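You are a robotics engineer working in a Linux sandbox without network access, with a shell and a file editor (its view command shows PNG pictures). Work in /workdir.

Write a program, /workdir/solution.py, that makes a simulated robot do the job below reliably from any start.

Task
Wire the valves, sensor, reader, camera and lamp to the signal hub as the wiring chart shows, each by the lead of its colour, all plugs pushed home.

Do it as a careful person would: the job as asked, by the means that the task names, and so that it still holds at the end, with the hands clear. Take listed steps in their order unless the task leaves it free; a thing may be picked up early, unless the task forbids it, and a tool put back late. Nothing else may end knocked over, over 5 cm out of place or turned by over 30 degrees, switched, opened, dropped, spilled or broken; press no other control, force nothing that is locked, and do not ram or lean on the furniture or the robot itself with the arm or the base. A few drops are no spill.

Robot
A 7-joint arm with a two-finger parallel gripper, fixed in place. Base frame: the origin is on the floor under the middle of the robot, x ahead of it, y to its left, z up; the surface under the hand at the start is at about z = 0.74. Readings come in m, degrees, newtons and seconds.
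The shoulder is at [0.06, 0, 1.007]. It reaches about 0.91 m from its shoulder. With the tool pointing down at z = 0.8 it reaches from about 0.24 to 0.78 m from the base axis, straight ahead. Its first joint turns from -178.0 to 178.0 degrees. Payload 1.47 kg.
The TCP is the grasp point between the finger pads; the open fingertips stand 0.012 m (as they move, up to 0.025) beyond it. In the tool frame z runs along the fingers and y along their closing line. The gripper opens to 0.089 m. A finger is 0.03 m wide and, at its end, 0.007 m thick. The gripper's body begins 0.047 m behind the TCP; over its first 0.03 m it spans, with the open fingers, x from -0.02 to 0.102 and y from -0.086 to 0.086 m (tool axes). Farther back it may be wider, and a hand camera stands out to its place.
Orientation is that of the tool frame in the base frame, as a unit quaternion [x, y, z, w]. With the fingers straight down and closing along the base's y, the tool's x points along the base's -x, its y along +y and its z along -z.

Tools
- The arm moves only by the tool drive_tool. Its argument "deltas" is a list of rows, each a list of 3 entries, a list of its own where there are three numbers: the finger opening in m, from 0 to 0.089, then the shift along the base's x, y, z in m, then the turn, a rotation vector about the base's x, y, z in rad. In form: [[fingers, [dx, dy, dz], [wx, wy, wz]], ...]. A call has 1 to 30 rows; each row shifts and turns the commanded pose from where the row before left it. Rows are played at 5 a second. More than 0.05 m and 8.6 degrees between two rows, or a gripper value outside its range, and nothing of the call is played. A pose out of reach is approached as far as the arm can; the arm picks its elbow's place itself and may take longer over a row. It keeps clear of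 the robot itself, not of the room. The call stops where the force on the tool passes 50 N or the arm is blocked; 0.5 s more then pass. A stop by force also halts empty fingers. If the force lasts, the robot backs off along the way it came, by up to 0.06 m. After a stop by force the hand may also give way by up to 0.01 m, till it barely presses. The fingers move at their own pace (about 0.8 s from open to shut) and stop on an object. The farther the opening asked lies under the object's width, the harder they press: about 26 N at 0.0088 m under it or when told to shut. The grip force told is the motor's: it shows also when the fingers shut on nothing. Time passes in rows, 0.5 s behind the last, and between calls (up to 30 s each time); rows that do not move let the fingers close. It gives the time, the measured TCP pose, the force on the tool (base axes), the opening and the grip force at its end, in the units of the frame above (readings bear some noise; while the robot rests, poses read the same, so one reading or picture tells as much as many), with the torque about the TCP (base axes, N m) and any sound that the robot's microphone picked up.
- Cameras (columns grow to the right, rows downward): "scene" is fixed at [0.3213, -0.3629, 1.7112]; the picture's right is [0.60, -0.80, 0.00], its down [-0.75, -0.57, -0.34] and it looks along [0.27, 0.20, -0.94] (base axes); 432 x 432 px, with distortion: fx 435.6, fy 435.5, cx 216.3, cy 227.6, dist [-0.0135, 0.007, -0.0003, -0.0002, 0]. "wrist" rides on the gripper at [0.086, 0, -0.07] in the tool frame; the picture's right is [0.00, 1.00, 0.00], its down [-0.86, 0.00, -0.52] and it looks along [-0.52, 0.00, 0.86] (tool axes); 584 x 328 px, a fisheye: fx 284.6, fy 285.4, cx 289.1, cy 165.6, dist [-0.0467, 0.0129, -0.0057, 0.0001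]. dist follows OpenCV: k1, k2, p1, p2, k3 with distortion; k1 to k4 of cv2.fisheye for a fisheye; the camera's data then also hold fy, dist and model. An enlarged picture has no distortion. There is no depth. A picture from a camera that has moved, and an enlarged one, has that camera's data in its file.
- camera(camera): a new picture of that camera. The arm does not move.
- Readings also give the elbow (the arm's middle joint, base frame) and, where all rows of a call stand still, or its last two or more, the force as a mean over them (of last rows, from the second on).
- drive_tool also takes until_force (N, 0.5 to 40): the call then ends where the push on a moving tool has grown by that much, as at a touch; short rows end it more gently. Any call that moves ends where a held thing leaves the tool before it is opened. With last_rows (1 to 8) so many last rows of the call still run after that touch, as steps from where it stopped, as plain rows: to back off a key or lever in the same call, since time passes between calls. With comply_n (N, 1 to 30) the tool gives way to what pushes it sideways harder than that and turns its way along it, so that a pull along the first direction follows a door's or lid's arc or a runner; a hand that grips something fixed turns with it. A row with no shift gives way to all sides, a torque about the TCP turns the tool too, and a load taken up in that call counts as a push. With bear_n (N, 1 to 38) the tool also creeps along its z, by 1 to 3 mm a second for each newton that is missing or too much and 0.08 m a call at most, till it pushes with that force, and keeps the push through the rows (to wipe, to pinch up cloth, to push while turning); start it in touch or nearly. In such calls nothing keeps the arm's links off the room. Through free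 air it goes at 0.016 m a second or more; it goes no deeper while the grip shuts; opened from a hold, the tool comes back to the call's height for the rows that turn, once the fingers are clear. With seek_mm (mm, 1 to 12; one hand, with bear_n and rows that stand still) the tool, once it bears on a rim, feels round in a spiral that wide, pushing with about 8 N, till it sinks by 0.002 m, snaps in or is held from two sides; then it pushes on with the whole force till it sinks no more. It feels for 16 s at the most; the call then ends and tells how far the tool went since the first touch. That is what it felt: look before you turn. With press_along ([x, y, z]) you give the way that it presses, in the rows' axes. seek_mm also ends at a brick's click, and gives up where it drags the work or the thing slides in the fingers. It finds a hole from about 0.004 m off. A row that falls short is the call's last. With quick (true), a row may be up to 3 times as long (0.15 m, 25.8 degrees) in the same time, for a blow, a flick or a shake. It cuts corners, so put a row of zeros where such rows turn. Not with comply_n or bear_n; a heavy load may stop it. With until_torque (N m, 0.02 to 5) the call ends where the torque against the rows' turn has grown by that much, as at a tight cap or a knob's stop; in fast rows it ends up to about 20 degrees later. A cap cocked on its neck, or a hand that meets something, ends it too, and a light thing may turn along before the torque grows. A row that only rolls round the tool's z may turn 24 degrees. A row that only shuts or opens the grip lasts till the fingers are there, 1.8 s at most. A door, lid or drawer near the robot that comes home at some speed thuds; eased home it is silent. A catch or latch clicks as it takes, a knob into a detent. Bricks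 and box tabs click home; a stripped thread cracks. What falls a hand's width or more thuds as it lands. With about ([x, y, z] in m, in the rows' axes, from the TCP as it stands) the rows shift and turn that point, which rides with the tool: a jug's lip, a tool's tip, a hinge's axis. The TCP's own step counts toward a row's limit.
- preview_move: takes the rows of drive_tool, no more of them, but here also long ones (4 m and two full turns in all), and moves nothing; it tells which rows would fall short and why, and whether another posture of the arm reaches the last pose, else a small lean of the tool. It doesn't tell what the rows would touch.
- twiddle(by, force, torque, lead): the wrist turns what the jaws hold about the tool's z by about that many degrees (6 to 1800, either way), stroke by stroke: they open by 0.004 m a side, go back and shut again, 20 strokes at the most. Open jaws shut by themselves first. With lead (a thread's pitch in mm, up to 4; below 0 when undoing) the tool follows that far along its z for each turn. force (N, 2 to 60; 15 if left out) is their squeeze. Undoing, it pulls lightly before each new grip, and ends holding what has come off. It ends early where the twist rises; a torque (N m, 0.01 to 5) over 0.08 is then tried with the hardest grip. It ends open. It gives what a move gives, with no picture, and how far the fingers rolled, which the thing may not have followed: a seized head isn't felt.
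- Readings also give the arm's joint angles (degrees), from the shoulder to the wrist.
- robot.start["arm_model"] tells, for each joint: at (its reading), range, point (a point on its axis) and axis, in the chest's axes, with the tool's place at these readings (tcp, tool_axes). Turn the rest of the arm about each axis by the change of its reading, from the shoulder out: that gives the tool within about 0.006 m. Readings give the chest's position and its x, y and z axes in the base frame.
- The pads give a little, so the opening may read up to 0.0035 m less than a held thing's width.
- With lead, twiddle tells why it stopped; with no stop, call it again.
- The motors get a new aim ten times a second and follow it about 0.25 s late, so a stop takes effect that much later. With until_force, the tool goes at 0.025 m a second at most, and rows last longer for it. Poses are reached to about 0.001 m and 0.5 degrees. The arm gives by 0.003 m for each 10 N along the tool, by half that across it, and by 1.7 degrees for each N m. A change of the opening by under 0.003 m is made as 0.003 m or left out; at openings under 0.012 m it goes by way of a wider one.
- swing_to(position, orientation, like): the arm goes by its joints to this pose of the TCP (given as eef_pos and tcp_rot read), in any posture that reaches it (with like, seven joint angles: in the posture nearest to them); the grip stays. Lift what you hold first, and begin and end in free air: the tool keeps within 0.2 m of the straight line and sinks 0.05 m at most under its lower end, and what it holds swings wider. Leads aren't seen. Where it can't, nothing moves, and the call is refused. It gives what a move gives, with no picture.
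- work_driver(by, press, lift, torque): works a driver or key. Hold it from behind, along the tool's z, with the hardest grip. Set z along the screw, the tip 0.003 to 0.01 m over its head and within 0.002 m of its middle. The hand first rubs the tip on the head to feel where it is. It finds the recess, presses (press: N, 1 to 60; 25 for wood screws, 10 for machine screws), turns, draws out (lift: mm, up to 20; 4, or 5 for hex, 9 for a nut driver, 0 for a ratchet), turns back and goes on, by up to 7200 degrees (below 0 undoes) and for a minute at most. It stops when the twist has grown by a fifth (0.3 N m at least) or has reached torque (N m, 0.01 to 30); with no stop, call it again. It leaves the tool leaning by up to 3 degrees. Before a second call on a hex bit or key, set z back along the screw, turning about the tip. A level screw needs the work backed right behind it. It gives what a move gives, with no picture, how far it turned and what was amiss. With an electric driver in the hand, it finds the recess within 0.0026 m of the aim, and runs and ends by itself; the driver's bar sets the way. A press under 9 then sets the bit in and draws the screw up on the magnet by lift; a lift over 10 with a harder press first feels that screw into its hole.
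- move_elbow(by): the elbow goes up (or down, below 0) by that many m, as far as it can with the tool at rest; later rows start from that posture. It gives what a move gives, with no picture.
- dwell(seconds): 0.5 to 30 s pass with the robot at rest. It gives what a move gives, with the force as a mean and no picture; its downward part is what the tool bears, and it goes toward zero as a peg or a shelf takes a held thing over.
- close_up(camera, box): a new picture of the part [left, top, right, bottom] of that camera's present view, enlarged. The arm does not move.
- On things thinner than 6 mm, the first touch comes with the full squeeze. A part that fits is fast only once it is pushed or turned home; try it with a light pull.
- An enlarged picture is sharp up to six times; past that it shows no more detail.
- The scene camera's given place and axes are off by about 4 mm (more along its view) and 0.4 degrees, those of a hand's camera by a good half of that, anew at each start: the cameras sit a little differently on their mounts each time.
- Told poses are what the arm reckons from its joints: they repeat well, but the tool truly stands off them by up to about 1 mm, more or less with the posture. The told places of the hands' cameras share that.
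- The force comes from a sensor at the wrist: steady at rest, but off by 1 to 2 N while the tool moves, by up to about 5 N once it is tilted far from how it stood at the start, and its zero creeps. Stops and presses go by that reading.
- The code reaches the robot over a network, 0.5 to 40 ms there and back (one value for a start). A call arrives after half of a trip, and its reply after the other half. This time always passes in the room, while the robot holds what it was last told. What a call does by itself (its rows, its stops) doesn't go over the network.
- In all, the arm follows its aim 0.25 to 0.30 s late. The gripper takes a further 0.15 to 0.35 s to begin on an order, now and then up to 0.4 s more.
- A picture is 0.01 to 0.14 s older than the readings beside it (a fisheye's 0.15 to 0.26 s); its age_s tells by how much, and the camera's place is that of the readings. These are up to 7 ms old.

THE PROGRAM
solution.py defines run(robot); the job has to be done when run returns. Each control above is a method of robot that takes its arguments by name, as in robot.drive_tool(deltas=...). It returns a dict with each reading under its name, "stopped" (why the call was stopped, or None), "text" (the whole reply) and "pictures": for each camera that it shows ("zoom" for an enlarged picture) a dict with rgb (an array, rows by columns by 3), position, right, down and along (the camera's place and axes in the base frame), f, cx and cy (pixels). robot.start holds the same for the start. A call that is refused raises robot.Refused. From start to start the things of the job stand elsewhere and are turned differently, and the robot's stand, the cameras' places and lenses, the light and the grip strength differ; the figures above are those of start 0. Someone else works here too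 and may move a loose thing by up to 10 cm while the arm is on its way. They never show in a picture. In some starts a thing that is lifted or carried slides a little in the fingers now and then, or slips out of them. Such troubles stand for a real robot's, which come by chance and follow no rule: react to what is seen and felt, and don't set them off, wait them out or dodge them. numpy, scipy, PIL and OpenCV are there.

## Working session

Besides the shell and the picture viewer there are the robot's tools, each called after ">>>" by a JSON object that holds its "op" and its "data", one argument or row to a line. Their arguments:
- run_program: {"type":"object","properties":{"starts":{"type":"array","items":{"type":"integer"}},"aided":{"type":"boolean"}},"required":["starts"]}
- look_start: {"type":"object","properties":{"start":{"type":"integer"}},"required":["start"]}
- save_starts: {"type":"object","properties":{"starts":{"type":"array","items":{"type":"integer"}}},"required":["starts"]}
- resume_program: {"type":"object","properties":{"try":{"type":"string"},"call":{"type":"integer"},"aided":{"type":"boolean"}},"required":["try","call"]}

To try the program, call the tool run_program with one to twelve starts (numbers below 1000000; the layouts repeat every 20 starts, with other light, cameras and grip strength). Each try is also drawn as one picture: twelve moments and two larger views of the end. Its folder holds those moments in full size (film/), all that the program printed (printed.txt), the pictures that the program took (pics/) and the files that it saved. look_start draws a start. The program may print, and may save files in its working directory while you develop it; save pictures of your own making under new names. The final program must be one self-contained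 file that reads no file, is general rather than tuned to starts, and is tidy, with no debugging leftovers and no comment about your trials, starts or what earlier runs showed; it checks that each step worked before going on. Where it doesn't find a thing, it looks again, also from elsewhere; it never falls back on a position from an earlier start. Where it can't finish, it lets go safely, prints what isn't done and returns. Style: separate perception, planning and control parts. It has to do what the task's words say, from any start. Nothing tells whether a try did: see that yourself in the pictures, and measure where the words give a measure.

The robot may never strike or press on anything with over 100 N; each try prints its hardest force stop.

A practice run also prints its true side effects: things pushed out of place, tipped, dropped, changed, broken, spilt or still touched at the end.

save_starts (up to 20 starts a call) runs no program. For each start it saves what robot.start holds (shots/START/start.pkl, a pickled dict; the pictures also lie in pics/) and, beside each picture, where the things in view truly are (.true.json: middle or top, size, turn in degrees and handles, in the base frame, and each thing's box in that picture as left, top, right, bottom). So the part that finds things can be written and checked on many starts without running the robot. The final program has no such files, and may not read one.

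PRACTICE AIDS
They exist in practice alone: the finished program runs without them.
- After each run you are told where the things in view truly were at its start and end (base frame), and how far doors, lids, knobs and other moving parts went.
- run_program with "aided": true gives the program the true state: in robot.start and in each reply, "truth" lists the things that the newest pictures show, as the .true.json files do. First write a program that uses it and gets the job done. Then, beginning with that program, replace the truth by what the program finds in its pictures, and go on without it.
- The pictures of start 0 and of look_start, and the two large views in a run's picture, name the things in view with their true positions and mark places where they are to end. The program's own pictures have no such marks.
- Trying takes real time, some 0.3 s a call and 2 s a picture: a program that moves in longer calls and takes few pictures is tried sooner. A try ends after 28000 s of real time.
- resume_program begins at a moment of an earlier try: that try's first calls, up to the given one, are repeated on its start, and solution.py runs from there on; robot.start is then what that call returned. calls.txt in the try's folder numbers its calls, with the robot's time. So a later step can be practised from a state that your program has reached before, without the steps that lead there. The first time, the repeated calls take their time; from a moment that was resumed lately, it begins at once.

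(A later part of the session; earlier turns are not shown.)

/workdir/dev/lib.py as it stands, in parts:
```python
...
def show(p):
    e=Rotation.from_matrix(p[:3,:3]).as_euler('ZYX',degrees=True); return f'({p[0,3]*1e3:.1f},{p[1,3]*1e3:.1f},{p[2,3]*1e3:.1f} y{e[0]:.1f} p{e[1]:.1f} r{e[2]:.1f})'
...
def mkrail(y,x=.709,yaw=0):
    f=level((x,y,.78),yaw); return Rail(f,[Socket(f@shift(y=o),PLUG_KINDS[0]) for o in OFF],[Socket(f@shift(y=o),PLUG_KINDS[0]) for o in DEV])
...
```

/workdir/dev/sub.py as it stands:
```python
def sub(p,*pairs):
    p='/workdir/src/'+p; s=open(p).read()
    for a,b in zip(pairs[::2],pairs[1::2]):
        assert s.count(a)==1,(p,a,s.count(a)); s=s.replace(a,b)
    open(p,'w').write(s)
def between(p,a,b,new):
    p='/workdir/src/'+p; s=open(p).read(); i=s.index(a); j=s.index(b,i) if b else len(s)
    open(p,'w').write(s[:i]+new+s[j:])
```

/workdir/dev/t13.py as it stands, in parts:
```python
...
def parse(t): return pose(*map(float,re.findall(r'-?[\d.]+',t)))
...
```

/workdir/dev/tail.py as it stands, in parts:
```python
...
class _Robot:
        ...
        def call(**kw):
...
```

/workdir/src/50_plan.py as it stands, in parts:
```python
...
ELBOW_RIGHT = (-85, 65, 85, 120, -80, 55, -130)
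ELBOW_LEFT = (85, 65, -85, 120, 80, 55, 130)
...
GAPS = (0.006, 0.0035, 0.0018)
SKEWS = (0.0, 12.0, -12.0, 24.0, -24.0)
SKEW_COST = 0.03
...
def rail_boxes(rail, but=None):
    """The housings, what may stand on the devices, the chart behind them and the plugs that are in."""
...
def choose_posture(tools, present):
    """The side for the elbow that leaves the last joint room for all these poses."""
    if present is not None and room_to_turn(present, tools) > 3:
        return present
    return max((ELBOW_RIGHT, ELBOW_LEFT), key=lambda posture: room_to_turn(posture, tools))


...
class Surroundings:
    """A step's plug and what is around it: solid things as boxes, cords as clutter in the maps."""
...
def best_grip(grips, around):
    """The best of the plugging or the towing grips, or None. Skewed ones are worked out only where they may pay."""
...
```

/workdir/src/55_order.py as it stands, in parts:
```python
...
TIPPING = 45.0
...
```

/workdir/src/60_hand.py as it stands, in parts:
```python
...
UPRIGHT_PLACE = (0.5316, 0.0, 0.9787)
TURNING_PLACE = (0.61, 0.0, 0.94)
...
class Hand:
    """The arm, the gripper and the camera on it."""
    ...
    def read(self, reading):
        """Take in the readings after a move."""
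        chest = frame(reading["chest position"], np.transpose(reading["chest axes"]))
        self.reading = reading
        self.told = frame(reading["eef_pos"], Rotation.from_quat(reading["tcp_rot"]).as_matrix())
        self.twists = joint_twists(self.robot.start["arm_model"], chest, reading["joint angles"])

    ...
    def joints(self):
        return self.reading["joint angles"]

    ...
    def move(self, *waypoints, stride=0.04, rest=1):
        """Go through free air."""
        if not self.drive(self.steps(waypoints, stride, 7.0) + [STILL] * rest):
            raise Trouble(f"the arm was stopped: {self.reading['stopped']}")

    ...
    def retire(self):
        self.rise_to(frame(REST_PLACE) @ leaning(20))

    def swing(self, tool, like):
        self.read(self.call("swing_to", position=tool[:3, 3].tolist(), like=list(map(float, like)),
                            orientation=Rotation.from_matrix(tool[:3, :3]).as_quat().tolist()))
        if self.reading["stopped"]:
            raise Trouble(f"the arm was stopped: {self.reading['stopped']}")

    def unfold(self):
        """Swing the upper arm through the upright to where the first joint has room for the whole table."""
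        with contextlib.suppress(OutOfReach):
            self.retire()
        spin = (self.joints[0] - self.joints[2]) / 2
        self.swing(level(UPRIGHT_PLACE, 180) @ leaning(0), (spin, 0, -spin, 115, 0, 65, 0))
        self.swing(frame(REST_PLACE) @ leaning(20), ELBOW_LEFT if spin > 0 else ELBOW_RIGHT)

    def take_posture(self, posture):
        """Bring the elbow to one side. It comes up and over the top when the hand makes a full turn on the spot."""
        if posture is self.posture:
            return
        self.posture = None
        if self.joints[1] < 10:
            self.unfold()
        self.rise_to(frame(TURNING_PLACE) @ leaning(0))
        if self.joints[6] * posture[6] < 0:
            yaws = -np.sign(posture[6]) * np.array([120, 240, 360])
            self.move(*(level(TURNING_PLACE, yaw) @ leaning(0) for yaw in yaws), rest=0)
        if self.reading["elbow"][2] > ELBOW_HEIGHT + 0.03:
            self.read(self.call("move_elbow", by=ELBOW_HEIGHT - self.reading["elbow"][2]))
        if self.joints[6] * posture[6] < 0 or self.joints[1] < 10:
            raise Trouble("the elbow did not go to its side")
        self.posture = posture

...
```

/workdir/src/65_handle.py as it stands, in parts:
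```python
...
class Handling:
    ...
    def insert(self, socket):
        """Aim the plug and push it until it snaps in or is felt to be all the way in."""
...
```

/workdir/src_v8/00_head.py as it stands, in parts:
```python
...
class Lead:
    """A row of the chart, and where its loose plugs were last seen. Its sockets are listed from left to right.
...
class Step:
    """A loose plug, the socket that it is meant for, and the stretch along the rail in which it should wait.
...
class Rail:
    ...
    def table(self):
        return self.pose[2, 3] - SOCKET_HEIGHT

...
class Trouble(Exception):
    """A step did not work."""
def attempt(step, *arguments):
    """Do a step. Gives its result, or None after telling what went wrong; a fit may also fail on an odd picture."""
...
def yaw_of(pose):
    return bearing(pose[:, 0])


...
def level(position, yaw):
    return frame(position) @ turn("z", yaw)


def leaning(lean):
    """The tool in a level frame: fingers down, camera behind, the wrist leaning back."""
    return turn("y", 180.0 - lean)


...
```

```bash
cd /workdir && python - <<'E'
import sys; sys.path.insert(0,'dev')
from sub import *
between('60_hand.py','    def swing(self','    def take_posture','''    def unfold(self):
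        """Take the upper arm through the upright, from leaning back to leaning forward. The first joint then
        has room for the whole table."""
        with contextlib.suppress(OutOfReach):
            self.retire()
        spin, tool = (self.joints[0] - self.joints[2]) / 2, level(UPRIGHT_PLACE, 180) @ leaning(0)
        self.read(self.call("swing_to", position=list(UPRIGHT_PLACE), like=[spin, 0, -spin, 115, 0, 65, 0],
                            orientation=Rotation.from_matrix(tool[:3, :3]).as_quat().tolist()))
        if self.reading["stopped"]:
            raise Trouble(f"the arm was stopped: {self.reading['stopped']}")
        self.move(level(TURNING_PLACE, 180) @ leaning(0), rest=0)

''')
sub('50_plan.py','SKEWS = (0.0, 12.0, -12.0, 24.0, -24.0)','SKEWS = (0.0, 12.0, -12.0, 24.0, -24.0, 36.0, -36.0)')
E
grep -n "ELBOW_LEFT\|ELBOW_RIGHT\|posture\[" src/*.py
cat > dev/x_swing.py <<'E'
def _run(robot):
    hand = Hand(robot)
    attempt(hand.take_posture, ELBOW_LEFT)
E
sed -i "s/print((' ' \* 1500 + '\\\\n') + 'END'/print((' ' * 1500 + '\\\\n') + 'END'/" dev/tail.py
./build.sh dev dev/x_swing.py
```

```text
src/50_plan.py:11:ELBOW_RIGHT = (-85, 65, 85, 120, -80, 55, -130)
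src/50_plan.py:12:ELBOW_LEFT = (85, 65, -85, 120, 80, 55, 130)
src/50_plan.py:112:    return min(np.interp(stretches, STRETCHES, TWIST_LIMITS) + (twists if posture is ELBOW_RIGHT else -twists))
src/50_plan.py:116:    return max(room_to_turn(posture, tools) for posture in (ELBOW_RIGHT, ELBOW_LEFT))
src/50_plan.py:123:    return max((ELBOW_RIGHT, ELBOW_LEFT), key=lambda posture: room_to_turn(posture, tools))
src/55_order.py:186:    return turn("x", TIPPING * (step.on_side and not grip.on_boot) * (1 if posture is ELBOW_RIGHT else -1))
src/60_hand.py:137:        if self.joints[6] * posture[6] < 0:
src/60_hand.py:138:            yaws = -np.sign(posture[6]) * np.array([120, 240, 360])
src/60_hand.py:142:        if self.joints[6] * posture[6] < 0 or self.joints[1] < 10:
2217 solution.py
```

>>> {"op": "run_program", "data": {
  "starts": [170,177,143,158,156,10],
  "aided": true
}}

```text
start 170: the program ran to its end; ended at 16 s after 5 calls; force stops 0; side effects: none; picture: runs/027_start170/film.png
truly, at the start (base frame, m): red lead middle [0.52, 0.08, 0.743]; red plug middle [0.637, 0.095, 0.747], turned -95.0 degrees; red plug middle [0.632, 0.043, 0.747], turned -95.0 degrees; blue lead middle [0.497, 0.239, 0.743]; blue plug middle [0.614, 0.217, 0.747], turned -114.0 degrees; blue plug middle [0.593, 0.169, 0.747], turned -114.0 degrees; yellow lead middle [0.513, -0.027, 0.743]; yellow plug middle [0.631, 0.001, 0.747], turned -89.0 degrees; yellow plug middle [0.631, -0.051, 0.747], turned -89.0 degrees; black lead middle [0.485, -0.11, 0.743]; black plug middle [0.603, -0.103, 0.747], turned -100.0 degrees; black plug middle [0.595, -0.155, 0.747], turned -100.0 degrees; green lead middle [0.494, -0.347, 0.743]; green plug middle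 [0.613, -0.349, 0.747], turned -104.0 degrees; green plug middle [0.6, -0.4, 0.747], turned -104.0 degrees; purple lead middle [0.537, -0.212, 0.743]
truly, at the end (base frame, m): red lead middle [0.52, 0.08, 0.743]; red plug middle [0.637, 0.095, 0.747], turned -95.0 degrees; red plug middle [0.632, 0.043, 0.747], turned -95.0 degrees; blue lead middle [0.497, 0.239, 0.743]; blue plug middle [0.614, 0.217, 0.747], turned -114.0 degrees; blue plug middle [0.593, 0.169, 0.747], turned -114.0 degrees; yellow lead middle [0.513, -0.027, 0.743]; yellow plug middle [0.631, 0.001, 0.747], turned -89.0 degrees; yellow plug middle [0.631, -0.051, 0.747], turned -89.0 degrees; black lead middle [0.485, -0.11, 0.743]; black plug middle [0.603, -0.103, 0.747], turned -100.0 degrees; black plug middle [0.595, -0.155, 0.747], turned -100.0 degrees; green lead middle [0.494, -0.347, 0.743]; green plug middle [0.613, -0.349, 0.747], turned -104.0 degrees; green plug middle [0.6, -0.4, 0.747], turned -104.0 degrees; purple lead middle [0.537, -0.212, 0.743]
    #1 drive_tool 11 {} 1.7s t=2.8 (440.2,0.7,1029.6 y0.1 p-19.9 r-0.1) F[0.5 0.4 0. ] o88.7 j[-35 -40  29 143  26  55 159] 
    #2 swing_to 0 {'position': [0.5316, 0.0, 0.9787], 'like': [-32.3, 0, 32.3, 115, 0, 65, 0]} 2.3s t=6.6 (532.0,0.4,978.4 y-179.9 p-0.2 r0.2) F[ 0.1  0.2 -0.1] o88.7 j[-29   0  29 115   0  65   0] 
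    #3 drive_tool 3 {} 1.4s t=7.9 (609.8,0.4,939.8 y180.0 p0.1 r-0.3) F[ 0.3 -0.2 -0.2] o88.7 j[-27  19  31 100 -10  64   7] 
    #4 drive_tool 28 {} 4.0s t=14.1 (608.5,-0.7,940.5 y-0.1 p0.3 r0.3) F[-0.2 -0.4  0.2] o88.7 j[ 19  18 -21 100   7  64 175] 
    #5 move_elbow 0 {'by': -0.16189999999999993} 1.9s t=16.2 (609.0,0.9,941.1 y0.1 p0.1 r0.0) F[ 0.1 -0.1 -0.6] o88.7 j[  58   72 -102   95   71  100  140] 
                                                                                                                                                                                                                                                                                                                                                                                                                                                                                                                                                                                                                                                                                                                                                                                                                                                                                                                                                                                                                                                                                                                                                                                                                                                                                                                                                                                                                                                                                                                                                            
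END 12 s real

start 177: the program ran to its end; ended at 26 s after 7 calls; force stops 0; side effects: none; picture: runs/027_start177/film.png
truly, at the start (base frame, m): red lead middle [0.519, 0.089, 0.743]; red plug middle [0.635, 0.113, 0.747], turned -91.0 degrees; red plug middle [0.634, 0.061, 0.747], turned -91.0 degrees; blue lead middle [0.535, 0.18, 0.743]; blue plug middle [0.639, 0.235, 0.747], turned -75.0 degrees; blue plug middle [0.653, 0.185, 0.747], turned -75.0 degrees; yellow lead middle [0.507, 0.002, 0.743]; yellow plug middle [0.627, 0.011, 0.747], turned -98.0 degrees; yellow plug middle [0.62, -0.04, 0.747], turned -98.0 degrees; black lead middle [0.513, -0.11, 0.743]; black plug middle [0.631, -0.103, 0.747], turned -100.0 degrees; black plug middle [0.623, -0.155, 0.747], turned -100.0 degrees; green lead middle [0.536, -0.379, 0.743]; green plug middle [0.653, -0.357, 0.747], turned -92.0 degrees; green plug middle [0.651, -0.409, 0.747], turned -92.0 degrees; purple lead middle [0.527, -0.201, 0.743]
truly, at the end (base frame, m): red lead middle [0.519, 0.089, 0.743]; red plug middle [0.635, 0.113, 0.747], turned -91.0 degrees; red plug middle [0.634, 0.061, 0.747], turned -91.0 degrees; blue lead middle [0.535, 0.18, 0.743]; blue plug middle [0.639, 0.235, 0.747], turned -75.0 degrees; blue plug middle [0.653, 0.185, 0.747], turned -75.0 degrees; yellow lead middle [0.507, 0.002, 0.743]; yellow plug middle [0.627, 0.011, 0.747], turned -98.0 degrees; yellow plug middle [0.62, -0.04, 0.747], turned -98.0 degrees; black lead middle [0.513, -0.11, 0.743]; black plug middle [0.631, -0.103, 0.747], turned -100.0 degrees; black plug middle [0.623, -0.155, 0.747], turned -100.0 degrees; green lead middle [0.536, -0.379, 0.743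]; green plug middle [0.653, -0.357, 0.747], turned -92.0 degrees; green plug middle [0.651, -0.409, 0.747], turned -92.0 degrees; purple lead middle [0.527, -0.201, 0.743]
e_tool 4 {} 0.9s t=1.4 (440.0,0.1,1030.0 y0.1 p-19.7 r-0.0) F[-0.4  0.3  0.4] o88.8 j[  78  -70  -49  138  -60   85 -132] 
    #2 swing_to 0 {'position': [0.5316, 0.0, 0.9787], 'like': [63.8, 0, -63.8, 115, 0, 65, 0]} 1.9s t=4.8 (531.6,-0.6,978.4 y179.7 p-0.2 r0.0) F[0.  0.1 0.2] o88.8 j[ 65   0 -65 115   0  65   0] 
    #3 drive_tool 3 {} 1.0s t=6.1 (610.4,0.9,939.5 y-179.7 p0.1 r-0.1) F[0.2 0.1 0.1] o88.8 j[ 48  27 -58 100  25  67 -17] 
    #4 drive_tool 28 {} 3.5s t=12.5 (608.9,-0.1,940.7 y0.1 p-0.0 r0.2) F[ 0.4 -0.1  0.5] o88.8 j[ -19   17   22  100   -7   63 -175] 
    #5 drive_tool 30 {} 3.7s t=19.1 (610.7,0.5,940.1 y159.6 p-0.1 r0.0) F[ 0.1 -0.1  0.1] o88.8 j[  1  17  -2 100   0  63  20] 
    #6 drive_tool 24 {} 3.1s t=24.4 (610.8,0.8,939.9 y-0.3 p-0.1 r0.0) F[0.3 0.1 0.1] o88.8 j[ 18  18 -20 100   7  63 176] 
    #7 move_elbow 0 {'by': -0.1620999999999999} 1.6s t=26.4 (610.9,0.6,940.7 y-0.3 p-0.2 r-0.2) F[0.2 0.4 0.2] o88.8 j[  59   71 -100   95   70   98  141] 
                                                                                                                                                                                                                                                                                                                                                                                                                                                                                                                                                                                                                                                                                                                                                                                                                                                                                                                                                                                                                                                                                                                                                                                                                                                                                          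                                                                                                                                                                                                                                                                  
END 16 s real

start 143: the program ran to its end; ended at 28 s after 7 calls; force stops 0; side effects: none; picture: runs/027_start143/film.png
truly, at the start (base frame, m): red lead middle [0.444, 0.106, 0.743]; red plug middle [0.562, 0.119, 0.747], turned -97.0 degrees; red plug middle [0.556, 0.067, 0.747], turned -97.0 degrees; blue lead middle [0.542, 0.192, 0.743]; blue plug middle [0.656, 0.225, 0.747], turned -87.0 degrees; blue plug middle [0.659, 0.173, 0.747], turned -87.0 degrees; yellow lead middle [0.541, -0.007, 0.743]; yellow plug middle [0.652, 0.042, 0.747], turned -78.0 degrees; yellow plug middle [0.662, -0.009, 0.747], turned -78.0 degrees; black lead middle [0.517, -0.137, 0.744]; black plug middle [0.604, -0.053, 0.747], turned -59.0 degrees; black plug middle [0.631, -0.107, 0.748], turned -60.0 degrees; green lead middle [0.531, -0.297, 0.743]; green plug middle [0.649, -0.308, 0.747], turned -108.0 degrees; green plug middle [0.633, -0.357, 0.747], turned -108.0 degrees; purple lead middle [0.535, -0.149, 0.745]
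truly, at the end (base frame, m): red lead middle [0.444, 0.106, 0.743]; red plug middle [0.562, 0.119, 0.747], turned -97.0 degrees; red plug middle [0.556, 0.067, 0.747], turned -97.0 degrees; blue lead middle [0.542, 0.192, 0.743]; blue plug middle [0.656, 0.225, 0.747], turned -87.0 degrees; blue plug middle [0.659, 0.173, 0.747], turned -87.0 degrees; yellow lead middle [0.541, -0.007, 0.743]; yellow plug middle [0.652, 0.042, 0.747], turned -78.0 degrees; yellow plug middle [0.662, -0.009, 0.747], turned -78.0 degrees; black lead middle [0.517, -0.137, 0.744]; black plug middle [0.604, -0.053, 0.747], turned -59.0 degrees; black plug middle [0.631, -0.107, 0.748], turned -60.0 degrees; green lead middle [0.531, -0.297, 0.743]; green plug middle [0.649, -0.308, 0.747], turned -108.0 degrees; green plug middle [0.633, -0.357, 0.747], turned -108.0 degrees; purple lead middle [0.535, -0.149, 0.745]
l 9 {} 1.4s t=2.5 (439.0,0.5,1030.7 y0.2 p-20.1 r-0.3) F[-0.1  0.   0.1] o88.8 j[-21 -37  18 144  16  52 167] 
    #2 swing_to 0 {'position': [0.5316, 0.0, 0.9787], 'like': [-19.75, 0, 19.75, 115, 0, 65, 0]} 2.3s t=6.6 (531.7,0.5,978.7 y179.8 p-0.2 r0.0) F[-0.2 -0.1  0.1] o88.8 j[-16   0  16 115   0  65   0] 
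    #3 drive_tool 3 {} 1.3s t=7.7 (610.3,-0.8,940.4 y-179.7 p-0.1 r0.1) F[-0.1 -0.1  0.4] o88.8 j[-14  17  16 100  -5  63   3] 
    #4 drive_tool 28 {} 3.6s t=13.8 (608.8,-0.5,940.0 y-0.0 p0.2 r-0.2) F[ 0.  -0.1  0. ] o88.8 j[ -32   20   36  100  -13   64 -171] 
    #5 drive_tool 30 {} 4.0s t=20.4 (611.0,-0.5,939.8 y159.5 p0.0 r0.0) F[ 0.  -0.1  0.1] o88.8 j[ -8  17   9 100  -3  63  22] 
    #6 drive_tool 24 {} 3.4s t=25.9 (610.9,-0.2,940.3 y-0.3 p0.1 r0.2) F[ 0.3 -0.1 -0.1] o88.8 j[ 19  18 -22 100   7  64 175] 
    #7 move_elbow 0 {'by': -0.1609999999999998} 1.5s t=27.9 (610.6,0.0,940.1 y-0.1 p-0.0 r-0.1) F[0.  0.1 0. ] o88.8 j[  58   70 -100   95   69   98  141] 
                                                                                                                                                                                                                                                                                                                                                                                                                                                                                                                                                                                                                                                                                                                                                                                                                                                                                                                                                                                                                                                                                                                                                                                                                                                                                                                                                                                                                                                                                                                                                            
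END 18 s real

start 158: the program ran to its end; ended at 16 s after 5 calls; force stops 0; side effects: none; picture: runs/027_start158/film.png
truly, at the start (base frame, m): red lead middle [0.495, 0.013, 0.743]; red plug middle [0.608, 0.048, 0.747], turned -86.0 degrees; red plug middle [0.612, -0.004, 0.747], turned -86.0 degrees; blue lead middle [0.533, 0.122, 0.743]; blue plug middle [0.649, 0.143, 0.747], turned -92.0 degrees; blue plug middle [0.647, 0.091, 0.747], turned -92.0 degrees; yellow lead middle [0.512, -0.06, 0.743]; yellow plug middle [0.631, -0.041, 0.747], turned -93.0 degrees; yellow plug middle [0.628, -0.092, 0.747], turned -93.0 degrees; black lead middle [0.497, -0.166, 0.743]; black plug middle [0.615, -0.165, 0.747], turned -102.0 degrees; black plug middle [0.604, -0.215, 0.747], turned -102.0 degrees; green lead middle [0.493, -0.458, 0.743]; green plug middle [0.588, -0.387, 0.747], turned -66.0 degrees; green plug middle [0.609, -0.435, 0.747], turned -66.0 degrees; purple lead middle [0.514, -0.311, 0.743]
truly, at the end (base frame, m): red lead middle [0.495, 0.013, 0.743]; red plug middle [0.608, 0.048, 0.747], turned -86.0 degrees; red plug middle [0.612, -0.004, 0.747], turned -86.0 degrees; blue lead middle [0.533, 0.122, 0.743]; blue plug middle [0.649, 0.143, 0.747], turned -92.0 degrees; blue plug middle [0.647, 0.091, 0.747], turned -92.0 degrees; yellow lead middle [0.512, -0.06, 0.743]; yellow plug middle [0.631, -0.041, 0.747], turned -93.0 degrees; yellow plug middle [0.628, -0.092, 0.747], turned -93.0 degrees; black lead middle [0.497, -0.166, 0.743]; black plug middle [0.615, -0.165, 0.747], turned -102.0 degrees; black plug middle [0.604, -0.215, 0.747], turned -102.0 degrees; green lead middle [0.493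, -0.458, 0.743]; green plug middle [0.588, -0.387, 0.747], turned -66.0 degrees; green plug middle [0.609, -0.435, 0.747], turned -66.0 degrees; purple lead middle [0.514, -0.311, 0.743]
    #1 drive_tool 11 {} 1.6s t=2.8 (440.7,1.5,1030.3 y-0.1 p-19.8 r-0.2) F[0.  0.3 0.2] o88.8 j[-36 -40  30 143  26  56 159] 
    #2 swing_to 0 {'position': [0.5316, 0.0, 0.9787], 'like': [-32.7, 0, 32.7, 115, 0, 65, 0]} 2.0s t=6.6 (531.2,0.1,978.4 y180.0 p-0.1 r0.1) F[0.  0.  0.3] o88.8 j[-31   0  31 115   0  65   0] 
    #3 drive_tool 3 {} 1.2s t=7.8 (611.4,0.0,940.6 y179.9 p-0.0 r-0.1) F[ 0.1 -0.1  0.4] o88.8 j[-26  19  30 100 -10  64   7] 
    #4 drive_tool 28 {} 3.2s t=14.1 (609.5,0.3,940.7 y0.1 p-0.1 r-0.0) F[-0.1  0.  -0.1] o88.8 j[ 18  17 -21 100   7  63 175] 
    #5 move_elbow 0 {'by': -0.16199999999999992} 1.5s t=16.2 (610.0,0.8,941.0 y0.1 p0.2 r-0.2) F[ 0.1 -0.4  0.2] o88.8 j[  58   72 -102   95   71  100  140] 
                                                                                                                                                                                                                                                                                                                                                                                                                                                                                                                                                                                                                                                                                                                                                                                                                                                                                                                                                                                                                                                                                                                                                                                                                                                                                                                                                                                                                                                                                                                                       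                     
END 10 s real

start 156: the program ran to its end; ended at 15 s after 5 calls; force stops 0; side effects: none; picture: runs/027_start156/film.png
truly, at the start (base frame, m): red lead middle [0.518, 0.048, 0.743]; red plug middle [0.637, 0.031, 0.747], turned -115.0 degrees; red plug middle [0.615, -0.016, 0.747], turned -115.0 degrees; blue lead middle [0.436, 0.141, 0.743]; blue plug middle [0.553, 0.126, 0.747], turned -110.0 degrees; blue plug middle [0.536, 0.077, 0.747], turned -110.0 degrees; yellow lead middle [0.544, -0.096, 0.743]; yellow plug middle [0.662, -0.072, 0.747], turned -91.0 degrees; yellow plug middle [0.662, -0.124, 0.747], turned -91.0 degrees; black lead middle [0.525, -0.222, 0.743]; black plug middle [0.63, -0.168, 0.747], turned -74.0 degrees; black plug middle [0.644, -0.218, 0.747], turned -74.0 degrees; green lead middle [0.459, -0.476, 0.743]; green plug middle [0.539, -0.389, 0.747], turned -55.0 degrees; green plug middle [0.569, -0.431, 0.747], turned -55.0 degrees; purple lead middle [0.476, -0.302, 0.743]
truly, at the end (base frame, m): red lead middle [0.518, 0.048, 0.743]; red plug middle [0.637, 0.031, 0.747], turned -115.0 degrees; red plug middle [0.615, -0.016, 0.747], turned -115.0 degrees; blue lead middle [0.436, 0.141, 0.743]; blue plug middle [0.553, 0.126, 0.747], turned -110.0 degrees; blue plug middle [0.536, 0.077, 0.747], turned -110.0 degrees; yellow lead middle [0.544, -0.096, 0.743]; yellow plug middle [0.662, -0.072, 0.747], turned -91.0 degrees; yellow plug middle [0.662, -0.124, 0.747], turned -91.0 degrees; black lead middle [0.525, -0.222, 0.743]; black plug middle [0.63, -0.168, 0.747], turned -74.0 degrees; black plug middle [0.644, -0.218, 0.747], turned -74.0 degrees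; green lead middle [0.459, -0.476, 0.743]; green plug middle [0.539, -0.389, 0.747], turned -55.0 degrees; green plug middle [0.569, -0.431, 0.747], turned -55.0 degrees; purple lead middle [0.476, -0.302, 0.743]
    #1 drive_tool 7 {} 1.3s t=2.2 (439.5,-0.2,1029.3 y0.1 p-19.8 r0.2) F[-0.2  0.3 -0.5] o88.8 j[  31  -39  -26  144  -22   54 -162] 
    #2 swing_to 0 {'position': [0.5316, 0.0, 0.9787], 'like': [28.15, 0, -28.15, 115, 0, 65, 0]} 2.4s t=6.1 (531.1,-0.1,978.5 y-179.9 p-0.1 r-0.1) F[-0.5  0.1  0.1] o88.8 j[ 27   0 -27 115   0  65   0] 
    #3 drive_tool 3 {} 1.5s t=7.2 (610.4,0.2,940.9 y179.7 p0.0 r0.1) F[-0.5  0.   0.6] o88.8 j[ 25  19 -29 100  10  64  -6] 
    #4 drive_tool 28 {} 3.8s t=13.4 (609.9,0.4,941.1 y0.1 p0.2 r0.0) F[-0.3  0.2  0.3] o88.8 j[ 43  24 -50 100  20  66 166] 
    #5 move_elbow 0 {'by': -0.15079999999999982} 1.4s t=15.0 (609.9,0.3,940.9 y0.3 p0.2 r0.0) F[-0.2  0.3  0.1] o88.8 j[  58   71 -100   95   70   98  140] 
                                                                                                                                                                                                                                                                                                                                                                                                                                                                                                                                                                                                                                                                                                                                                                                                                                                                                                                                                                                                                                                                                                                                                                                                                                                                                                                                                                                                                                                                                                  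                                                          
END 11 s real

start 10: the program ran to its end; ended at 16 s after 5 calls; force stops 0; side effects: none; picture: runs/027_start10/film.png
truly, at the start (base frame, m): red lead middle [0.52, 0.08, 0.743]; red plug middle [0.637, 0.095, 0.747], turned -95.0 degrees; red plug middle [0.632, 0.043, 0.747], turned -95.0 degrees; blue lead middle [0.497, 0.239, 0.743]; blue plug middle [0.614, 0.217, 0.747], turned -114.0 degrees; blue plug middle [0.593, 0.169, 0.747], turned -114.0 degrees; yellow lead middle [0.513, -0.027, 0.743]; yellow plug middle [0.631, 0.001, 0.747], turned -89.0 degrees; yellow plug middle [0.631, -0.051, 0.747], turned -89.0 degrees; black lead middle [0.485, -0.11, 0.743]; black plug middle [0.603, -0.103, 0.747], turned -100.0 degrees; black plug middle [0.595, -0.155, 0.747], turned -100.0 degrees; green lead middle [0.494, -0.347, 0.743]; green plug middle [0.613, -0.349, 0.747], turned -104.0 degrees; green plug middle [0.6, -0.4, 0.747], turned -104.0 degrees; purple lead middle [0.537, -0.212, 0.743]
truly, at the end (base frame, m): red lead middle [0.52, 0.08, 0.743]; red plug middle [0.637, 0.095, 0.747], turned -95.0 degrees; red plug middle [0.632, 0.043, 0.747], turned -95.0 degrees; blue lead middle [0.497, 0.239, 0.743]; blue plug middle [0.614, 0.217, 0.747], turned -114.0 degrees; blue plug middle [0.593, 0.169, 0.747], turned -114.0 degrees; yellow lead middle [0.513, -0.027, 0.743]; yellow plug middle [0.631, 0.001, 0.747], turned -89.0 degrees; yellow plug middle [0.631, -0.051, 0.747], turned -89.0 degrees; black lead middle [0.485, -0.11, 0.743]; black plug middle [0.603, -0.103, 0.747], turned -100.0 degrees; black plug middle [0.595, -0.155, 0.747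], turned -100.0 degrees; green lead middle [0.494, -0.347, 0.743]; green plug middle [0.613, -0.349, 0.747], turned -104.0 degrees; green plug middle [0.6, -0.4, 0.747], turned -104.0 degrees; purple lead middle [0.537, -0.212, 0.743]
    #1 drive_tool 9 {} 1.5s t=2.4 (439.8,1.0,1030.9 y0.1 p-20.0 r-0.1) F[-0.3  0.6 -0.4] o88.8 j[-21 -37  18 144  16  52 168] 
    #2 swing_to 0 {'position': [0.5316, 0.0, 0.9787], 'like': [-19.6, 0, 19.6, 115, 0, 65, 0]} 2.3s t=6.5 (531.0,-0.5,978.3 y-180.0 p-0.2 r-0.1) F[-0.2  0.   0.1] o88.8 j[-15   0  15 115   0  65   0] 
    #3 drive_tool 3 {} 1.3s t=7.7 (611.5,0.7,940.0 y180.0 p0.2 r0.0) F[-0.1  0.   0.2] o88.8 j[-17  17  19 100  -6  63   4] 
    #4 drive_tool 28 {} 3.7s t=14.0 (609.8,1.2,940.5 y0.1 p0.2 r0.2) F[-0.3  0.   0.4] o88.8 j[ 18  18 -20 100   7  64 175] 
    #5 move_elbow 0 {'by': -0.16199999999999992} 1.7s t=16.1 (609.8,1.9,940.3 y0.3 p0.1 r0.1) F[ 0.  -0.2  0.4] o88.8 j[  58   72 -101   95   71   99  140] 
                                                                                                                                                                                                                                                                                                                                                                                                                                                                                                                                                                                                                                                                                                                                                                                                                                                                                                                                                                                                                                                                                                                                                                                                                                                                                                                                                                                                                                                                                     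                                                                       
END 11 s real
```

```bash
cd /workdir && python - <<'E'
import sys; sys.path.insert(0,'dev')
from sub import *
sub('50_plan.py',"ELBOW_RIGHT = (-85, 65, 85, 120, -80, 55, -130)\nELBOW_LEFT = (85, 65, -85, 120, 80, 55, 130)\n","ELBOW_RIGHT, ELBOW_LEFT = POSTURES = (-1, 1)\n".replace("ELBOW_RIGHT, ELBOW_LEFT = POSTURES","POSTURES"),
" + (twists if posture is ELBOW_RIGHT else -twists))"," - posture * twists)",
"for posture in (ELBOW_RIGHT, ELBOW_LEFT))","for posture in POSTURES)",
"max((ELBOW_RIGHT, ELBOW_LEFT), key","max(POSTURES, key",
'''    """The side for the elbow that leaves the last joint room for all these poses."""''','''    """The side for the elbow, -1 for right or 1 for left, that leaves the last joint room for all these poses."""''')
sub('55_order.py','''TIPPING * (step.on_side and not grip.on_boot) * (1 if posture is ELBOW_RIGHT else -1))''','''-posture * TIPPING if step.on_side and not grip.on_boot else 0.0)''')
sub('60_hand.py',"if posture is self.posture:","if posture == self.posture:",
"        if self.joints[6] * posture[6] < 0:\n            yaws = -np.sign(posture[6]) * np.array([120, 240, 360])\n            self.move(*(level(TURNING_PLACE, yaw) @ leaning(0) for yaw in yaws), rest=0)\n","        if self.joints[6] * posture < 0:\n            self.move(*(level(TURNING_PLACE, -posture * yaw) @ leaning(0) for yaw in (120, 240, 360)), rest=0)\n",
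"self.joints[6] * posture[6] < 0 or","self.joints[6] * posture < 0 or")
E
grep -n "ELBOW_\|posture is" src/*.py dev/tail.py dev/sim.py; cd dev; cat > t63.py <<'E'
from lib import *
import lib
def clutter_at(maps,points,colours,unseen=0): return np.zeros(len(points))
lib.clutter_at=clutter_at
def case(hub,plug,sock,filled):
    rail=mkrail(hub); so=rail.sockets
    for i in filled: so[i].filled=True
    lead=Lead('blue',[so[sock],so[0]]); step=Step(lead,plug,so[sock])
    a=Surroundings(step,rail,rail_boxes(rail),[]); out=[]
    for g in (plugging_grips,towing_grips):
        t=time.time(); r=best_grip(g,a)
        out.append('-' if r is None else 'c%.2f s%.0f t%.0f o%.0f'%(r.cost,yaw_of(r.plug)-yaw_of(plug),r.thickness*1e3,r.opening*1e3)); out.append('%.1fs'%(time.time()-t))
    print(hub,show(plug),*out)
A=[0,1,2,3,4,5,6,8,9,10,11]
for p in ((.700,.362,49),(.705,.357,47),(.69,.36,50),(.70,.38,55),(.70,.34,40)): case(.005,level((*p[:2],.7475),p[2]),7,A)
case(.005,level((.594,.345,.7475),66),6,[0,1,2,7,8])
case(-.045,level((.613,-.07,.7475),78),9,[])
for x in (.70,.69,.68,.66):
    for yaw in (90,70,-90): case(-.045,level((x,-.07,.7475),yaw),9,[])
for yaw in (110,130,160,180): case(-.045,level((.62,-.07,.7475),yaw),9,[])
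E
python t63.py
```

```text
src/60_hand.py:10:ELBOW_HEIGHT = 1.11
src/60_hand.py:139:        if self.reading["elbow"][2] > ELBOW_HEIGHT + 0.03:
src/60_hand.py:140:            self.read(self.call("move_elbow", by=ELBOW_HEIGHT - self.reading["elbow"][2]))
0.005 (700.0,362.0,747.5 y49.0 p0.0 r0.0) - 3.0s - 4.7s
0.005 (705.0,357.0,747.5 y47.0 p0.0 r0.0) - 3.2s - 7.6s
0.005 (690.0,360.0,747.5 y50.0 p0.0 r0.0) c1.81 s-36 t15 o48 4.9s c0.94 s0 t7 o15 5.8s
0.005 (700.0,380.0,747.5 y55.0 p0.0 r0.0) - 5.1s - 7.2s
0.005 (700.0,340.0,747.5 y40.0 p0.0 r0.0) c1.77 s-36 t15 o52 4.9s c1.01 s-24 t7 o33 3.9s
0.005 (594.0,345.0,747.5 y66.0 p0.0 r0.0) c0.70 s-12 t15 o34 0.7s c0.10 s0 t15 o27 0.9s
-0.045 (613.0,-70.0,747.5 y78.0 p0.0 r0.0) c0.34 s0 t15 o27 0.5s c0.10 s0 t15 o27 0.9s
-0.045 (700.0,-70.0,747.5 y90.0 p0.0 r0.0) - 2.5s - 3.1s
-0.045 (700.0,-70.0,747.5 y70.0 p0.0 r0.0) - 1.7s - 2.8s
-0.045 (700.0,-70.0,747.5 y-90.0 p0.0 r0.0) - 1.9s - 3.0s
-0.045 (690.0,-70.0,747.5 y90.0 p0.0 r0.0) - 1.7s - 2.8s
-0.045 (690.0,-70.0,747.5 y70.0 p0.0 r0.0) - 1.8s - 3.2s
-0.045 (690.0,-70.0,747.5 y-90.0 p0.0 r0.0) - 2.1s - 4.5s
-0.045 (680.0,-70.0,747.5 y90.0 p0.0 r0.0) - 2.3s - 3.1s
-0.045 (680.0,-70.0,747.5 y70.0 p0.0 r0.0) c1.65 s-36 t15 o52 2.0s c1.52 s-36 t7 o38 3.2s
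-0.045 (680.0,-70.0,747.5 y-90.0 p0.0 r0.0) - 2.3s - 3.8s
-0.045 (660.0,-70.0,747.5 y90.0 p0.0 r0.0) c1.85 s-36 t15 o48 2.1s - 4.0s
-0.045 (660.0,-70.0,747.5 y70.0 p0.0 r0.0) c0.86 s-12 t15 o31 1.7s c0.31 s0 t7 o16 0.5s
-0.045 (660.0,-70.0,747.5 y-90.0 p0.0 r0.0) c1.85 s36 t15 o48 2.1s - 3.3s
-0.045 (620.0,-70.0,747.5 y110.0 p0.0 r0.0) c0.70 s-12 t15 o34 1.0s c0.10 s0 t15 o27 0.6s
-0.045 (620.0,-70.0,747.5 y130.0 p0.0 r0.0) c1.42 s-36 t15 o52 2.0s c0.10 s0 t15 o27 0.5s
-0.045 (620.0,-70.0,747.5 y160.0 p0.0 r0.0) - 2.0s c0.10 s0 t15 o27 0.5s
-0.045 (620.0,-70.0,747.5 y180.0 p0.0 r0.0) - 2.1s c0.10 s0 t15 o27 0.5s
```

```bash
cd /workdir && cat build.sh && ./build.sh dev && wc -l src/*.py solution.py && awk 'length>120' src/*.py && python3 -c "import ast;ast.parse(open('solution.py').read())" && ls
```

```text
#!/bin/bash
cd /workdir; cat src/*.py > solution.py
if [ "$1" != final ]; then cat dev/tail.py >> solution.py; fi
if [ -n "$2" ]; then cat "$2" >> solution.py; fi
python -c "import ast;ast.parse(open('solution.py').read())" && wc -l solution.py
2212 solution.py
   288 src/00_head.py
   107 src/10_view.py
   151 src/20_rail.py
    99 src/30_chart.py
   274 src/40_plugs.py
   249 src/50_plan.py
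   228 src/55_order.py
   174 src/60_hand.py
   155 src/62_look.py
   183 src/65_handle.py
   199 src/70_job.py
  2212 solution.py
  4319 total
build.sh
dev
pics
runs
shots
solution.py
src
src_v1
src_v2
src_v3
src_v4
src_v5
src_v6
src_v7
src_v8
start0
```

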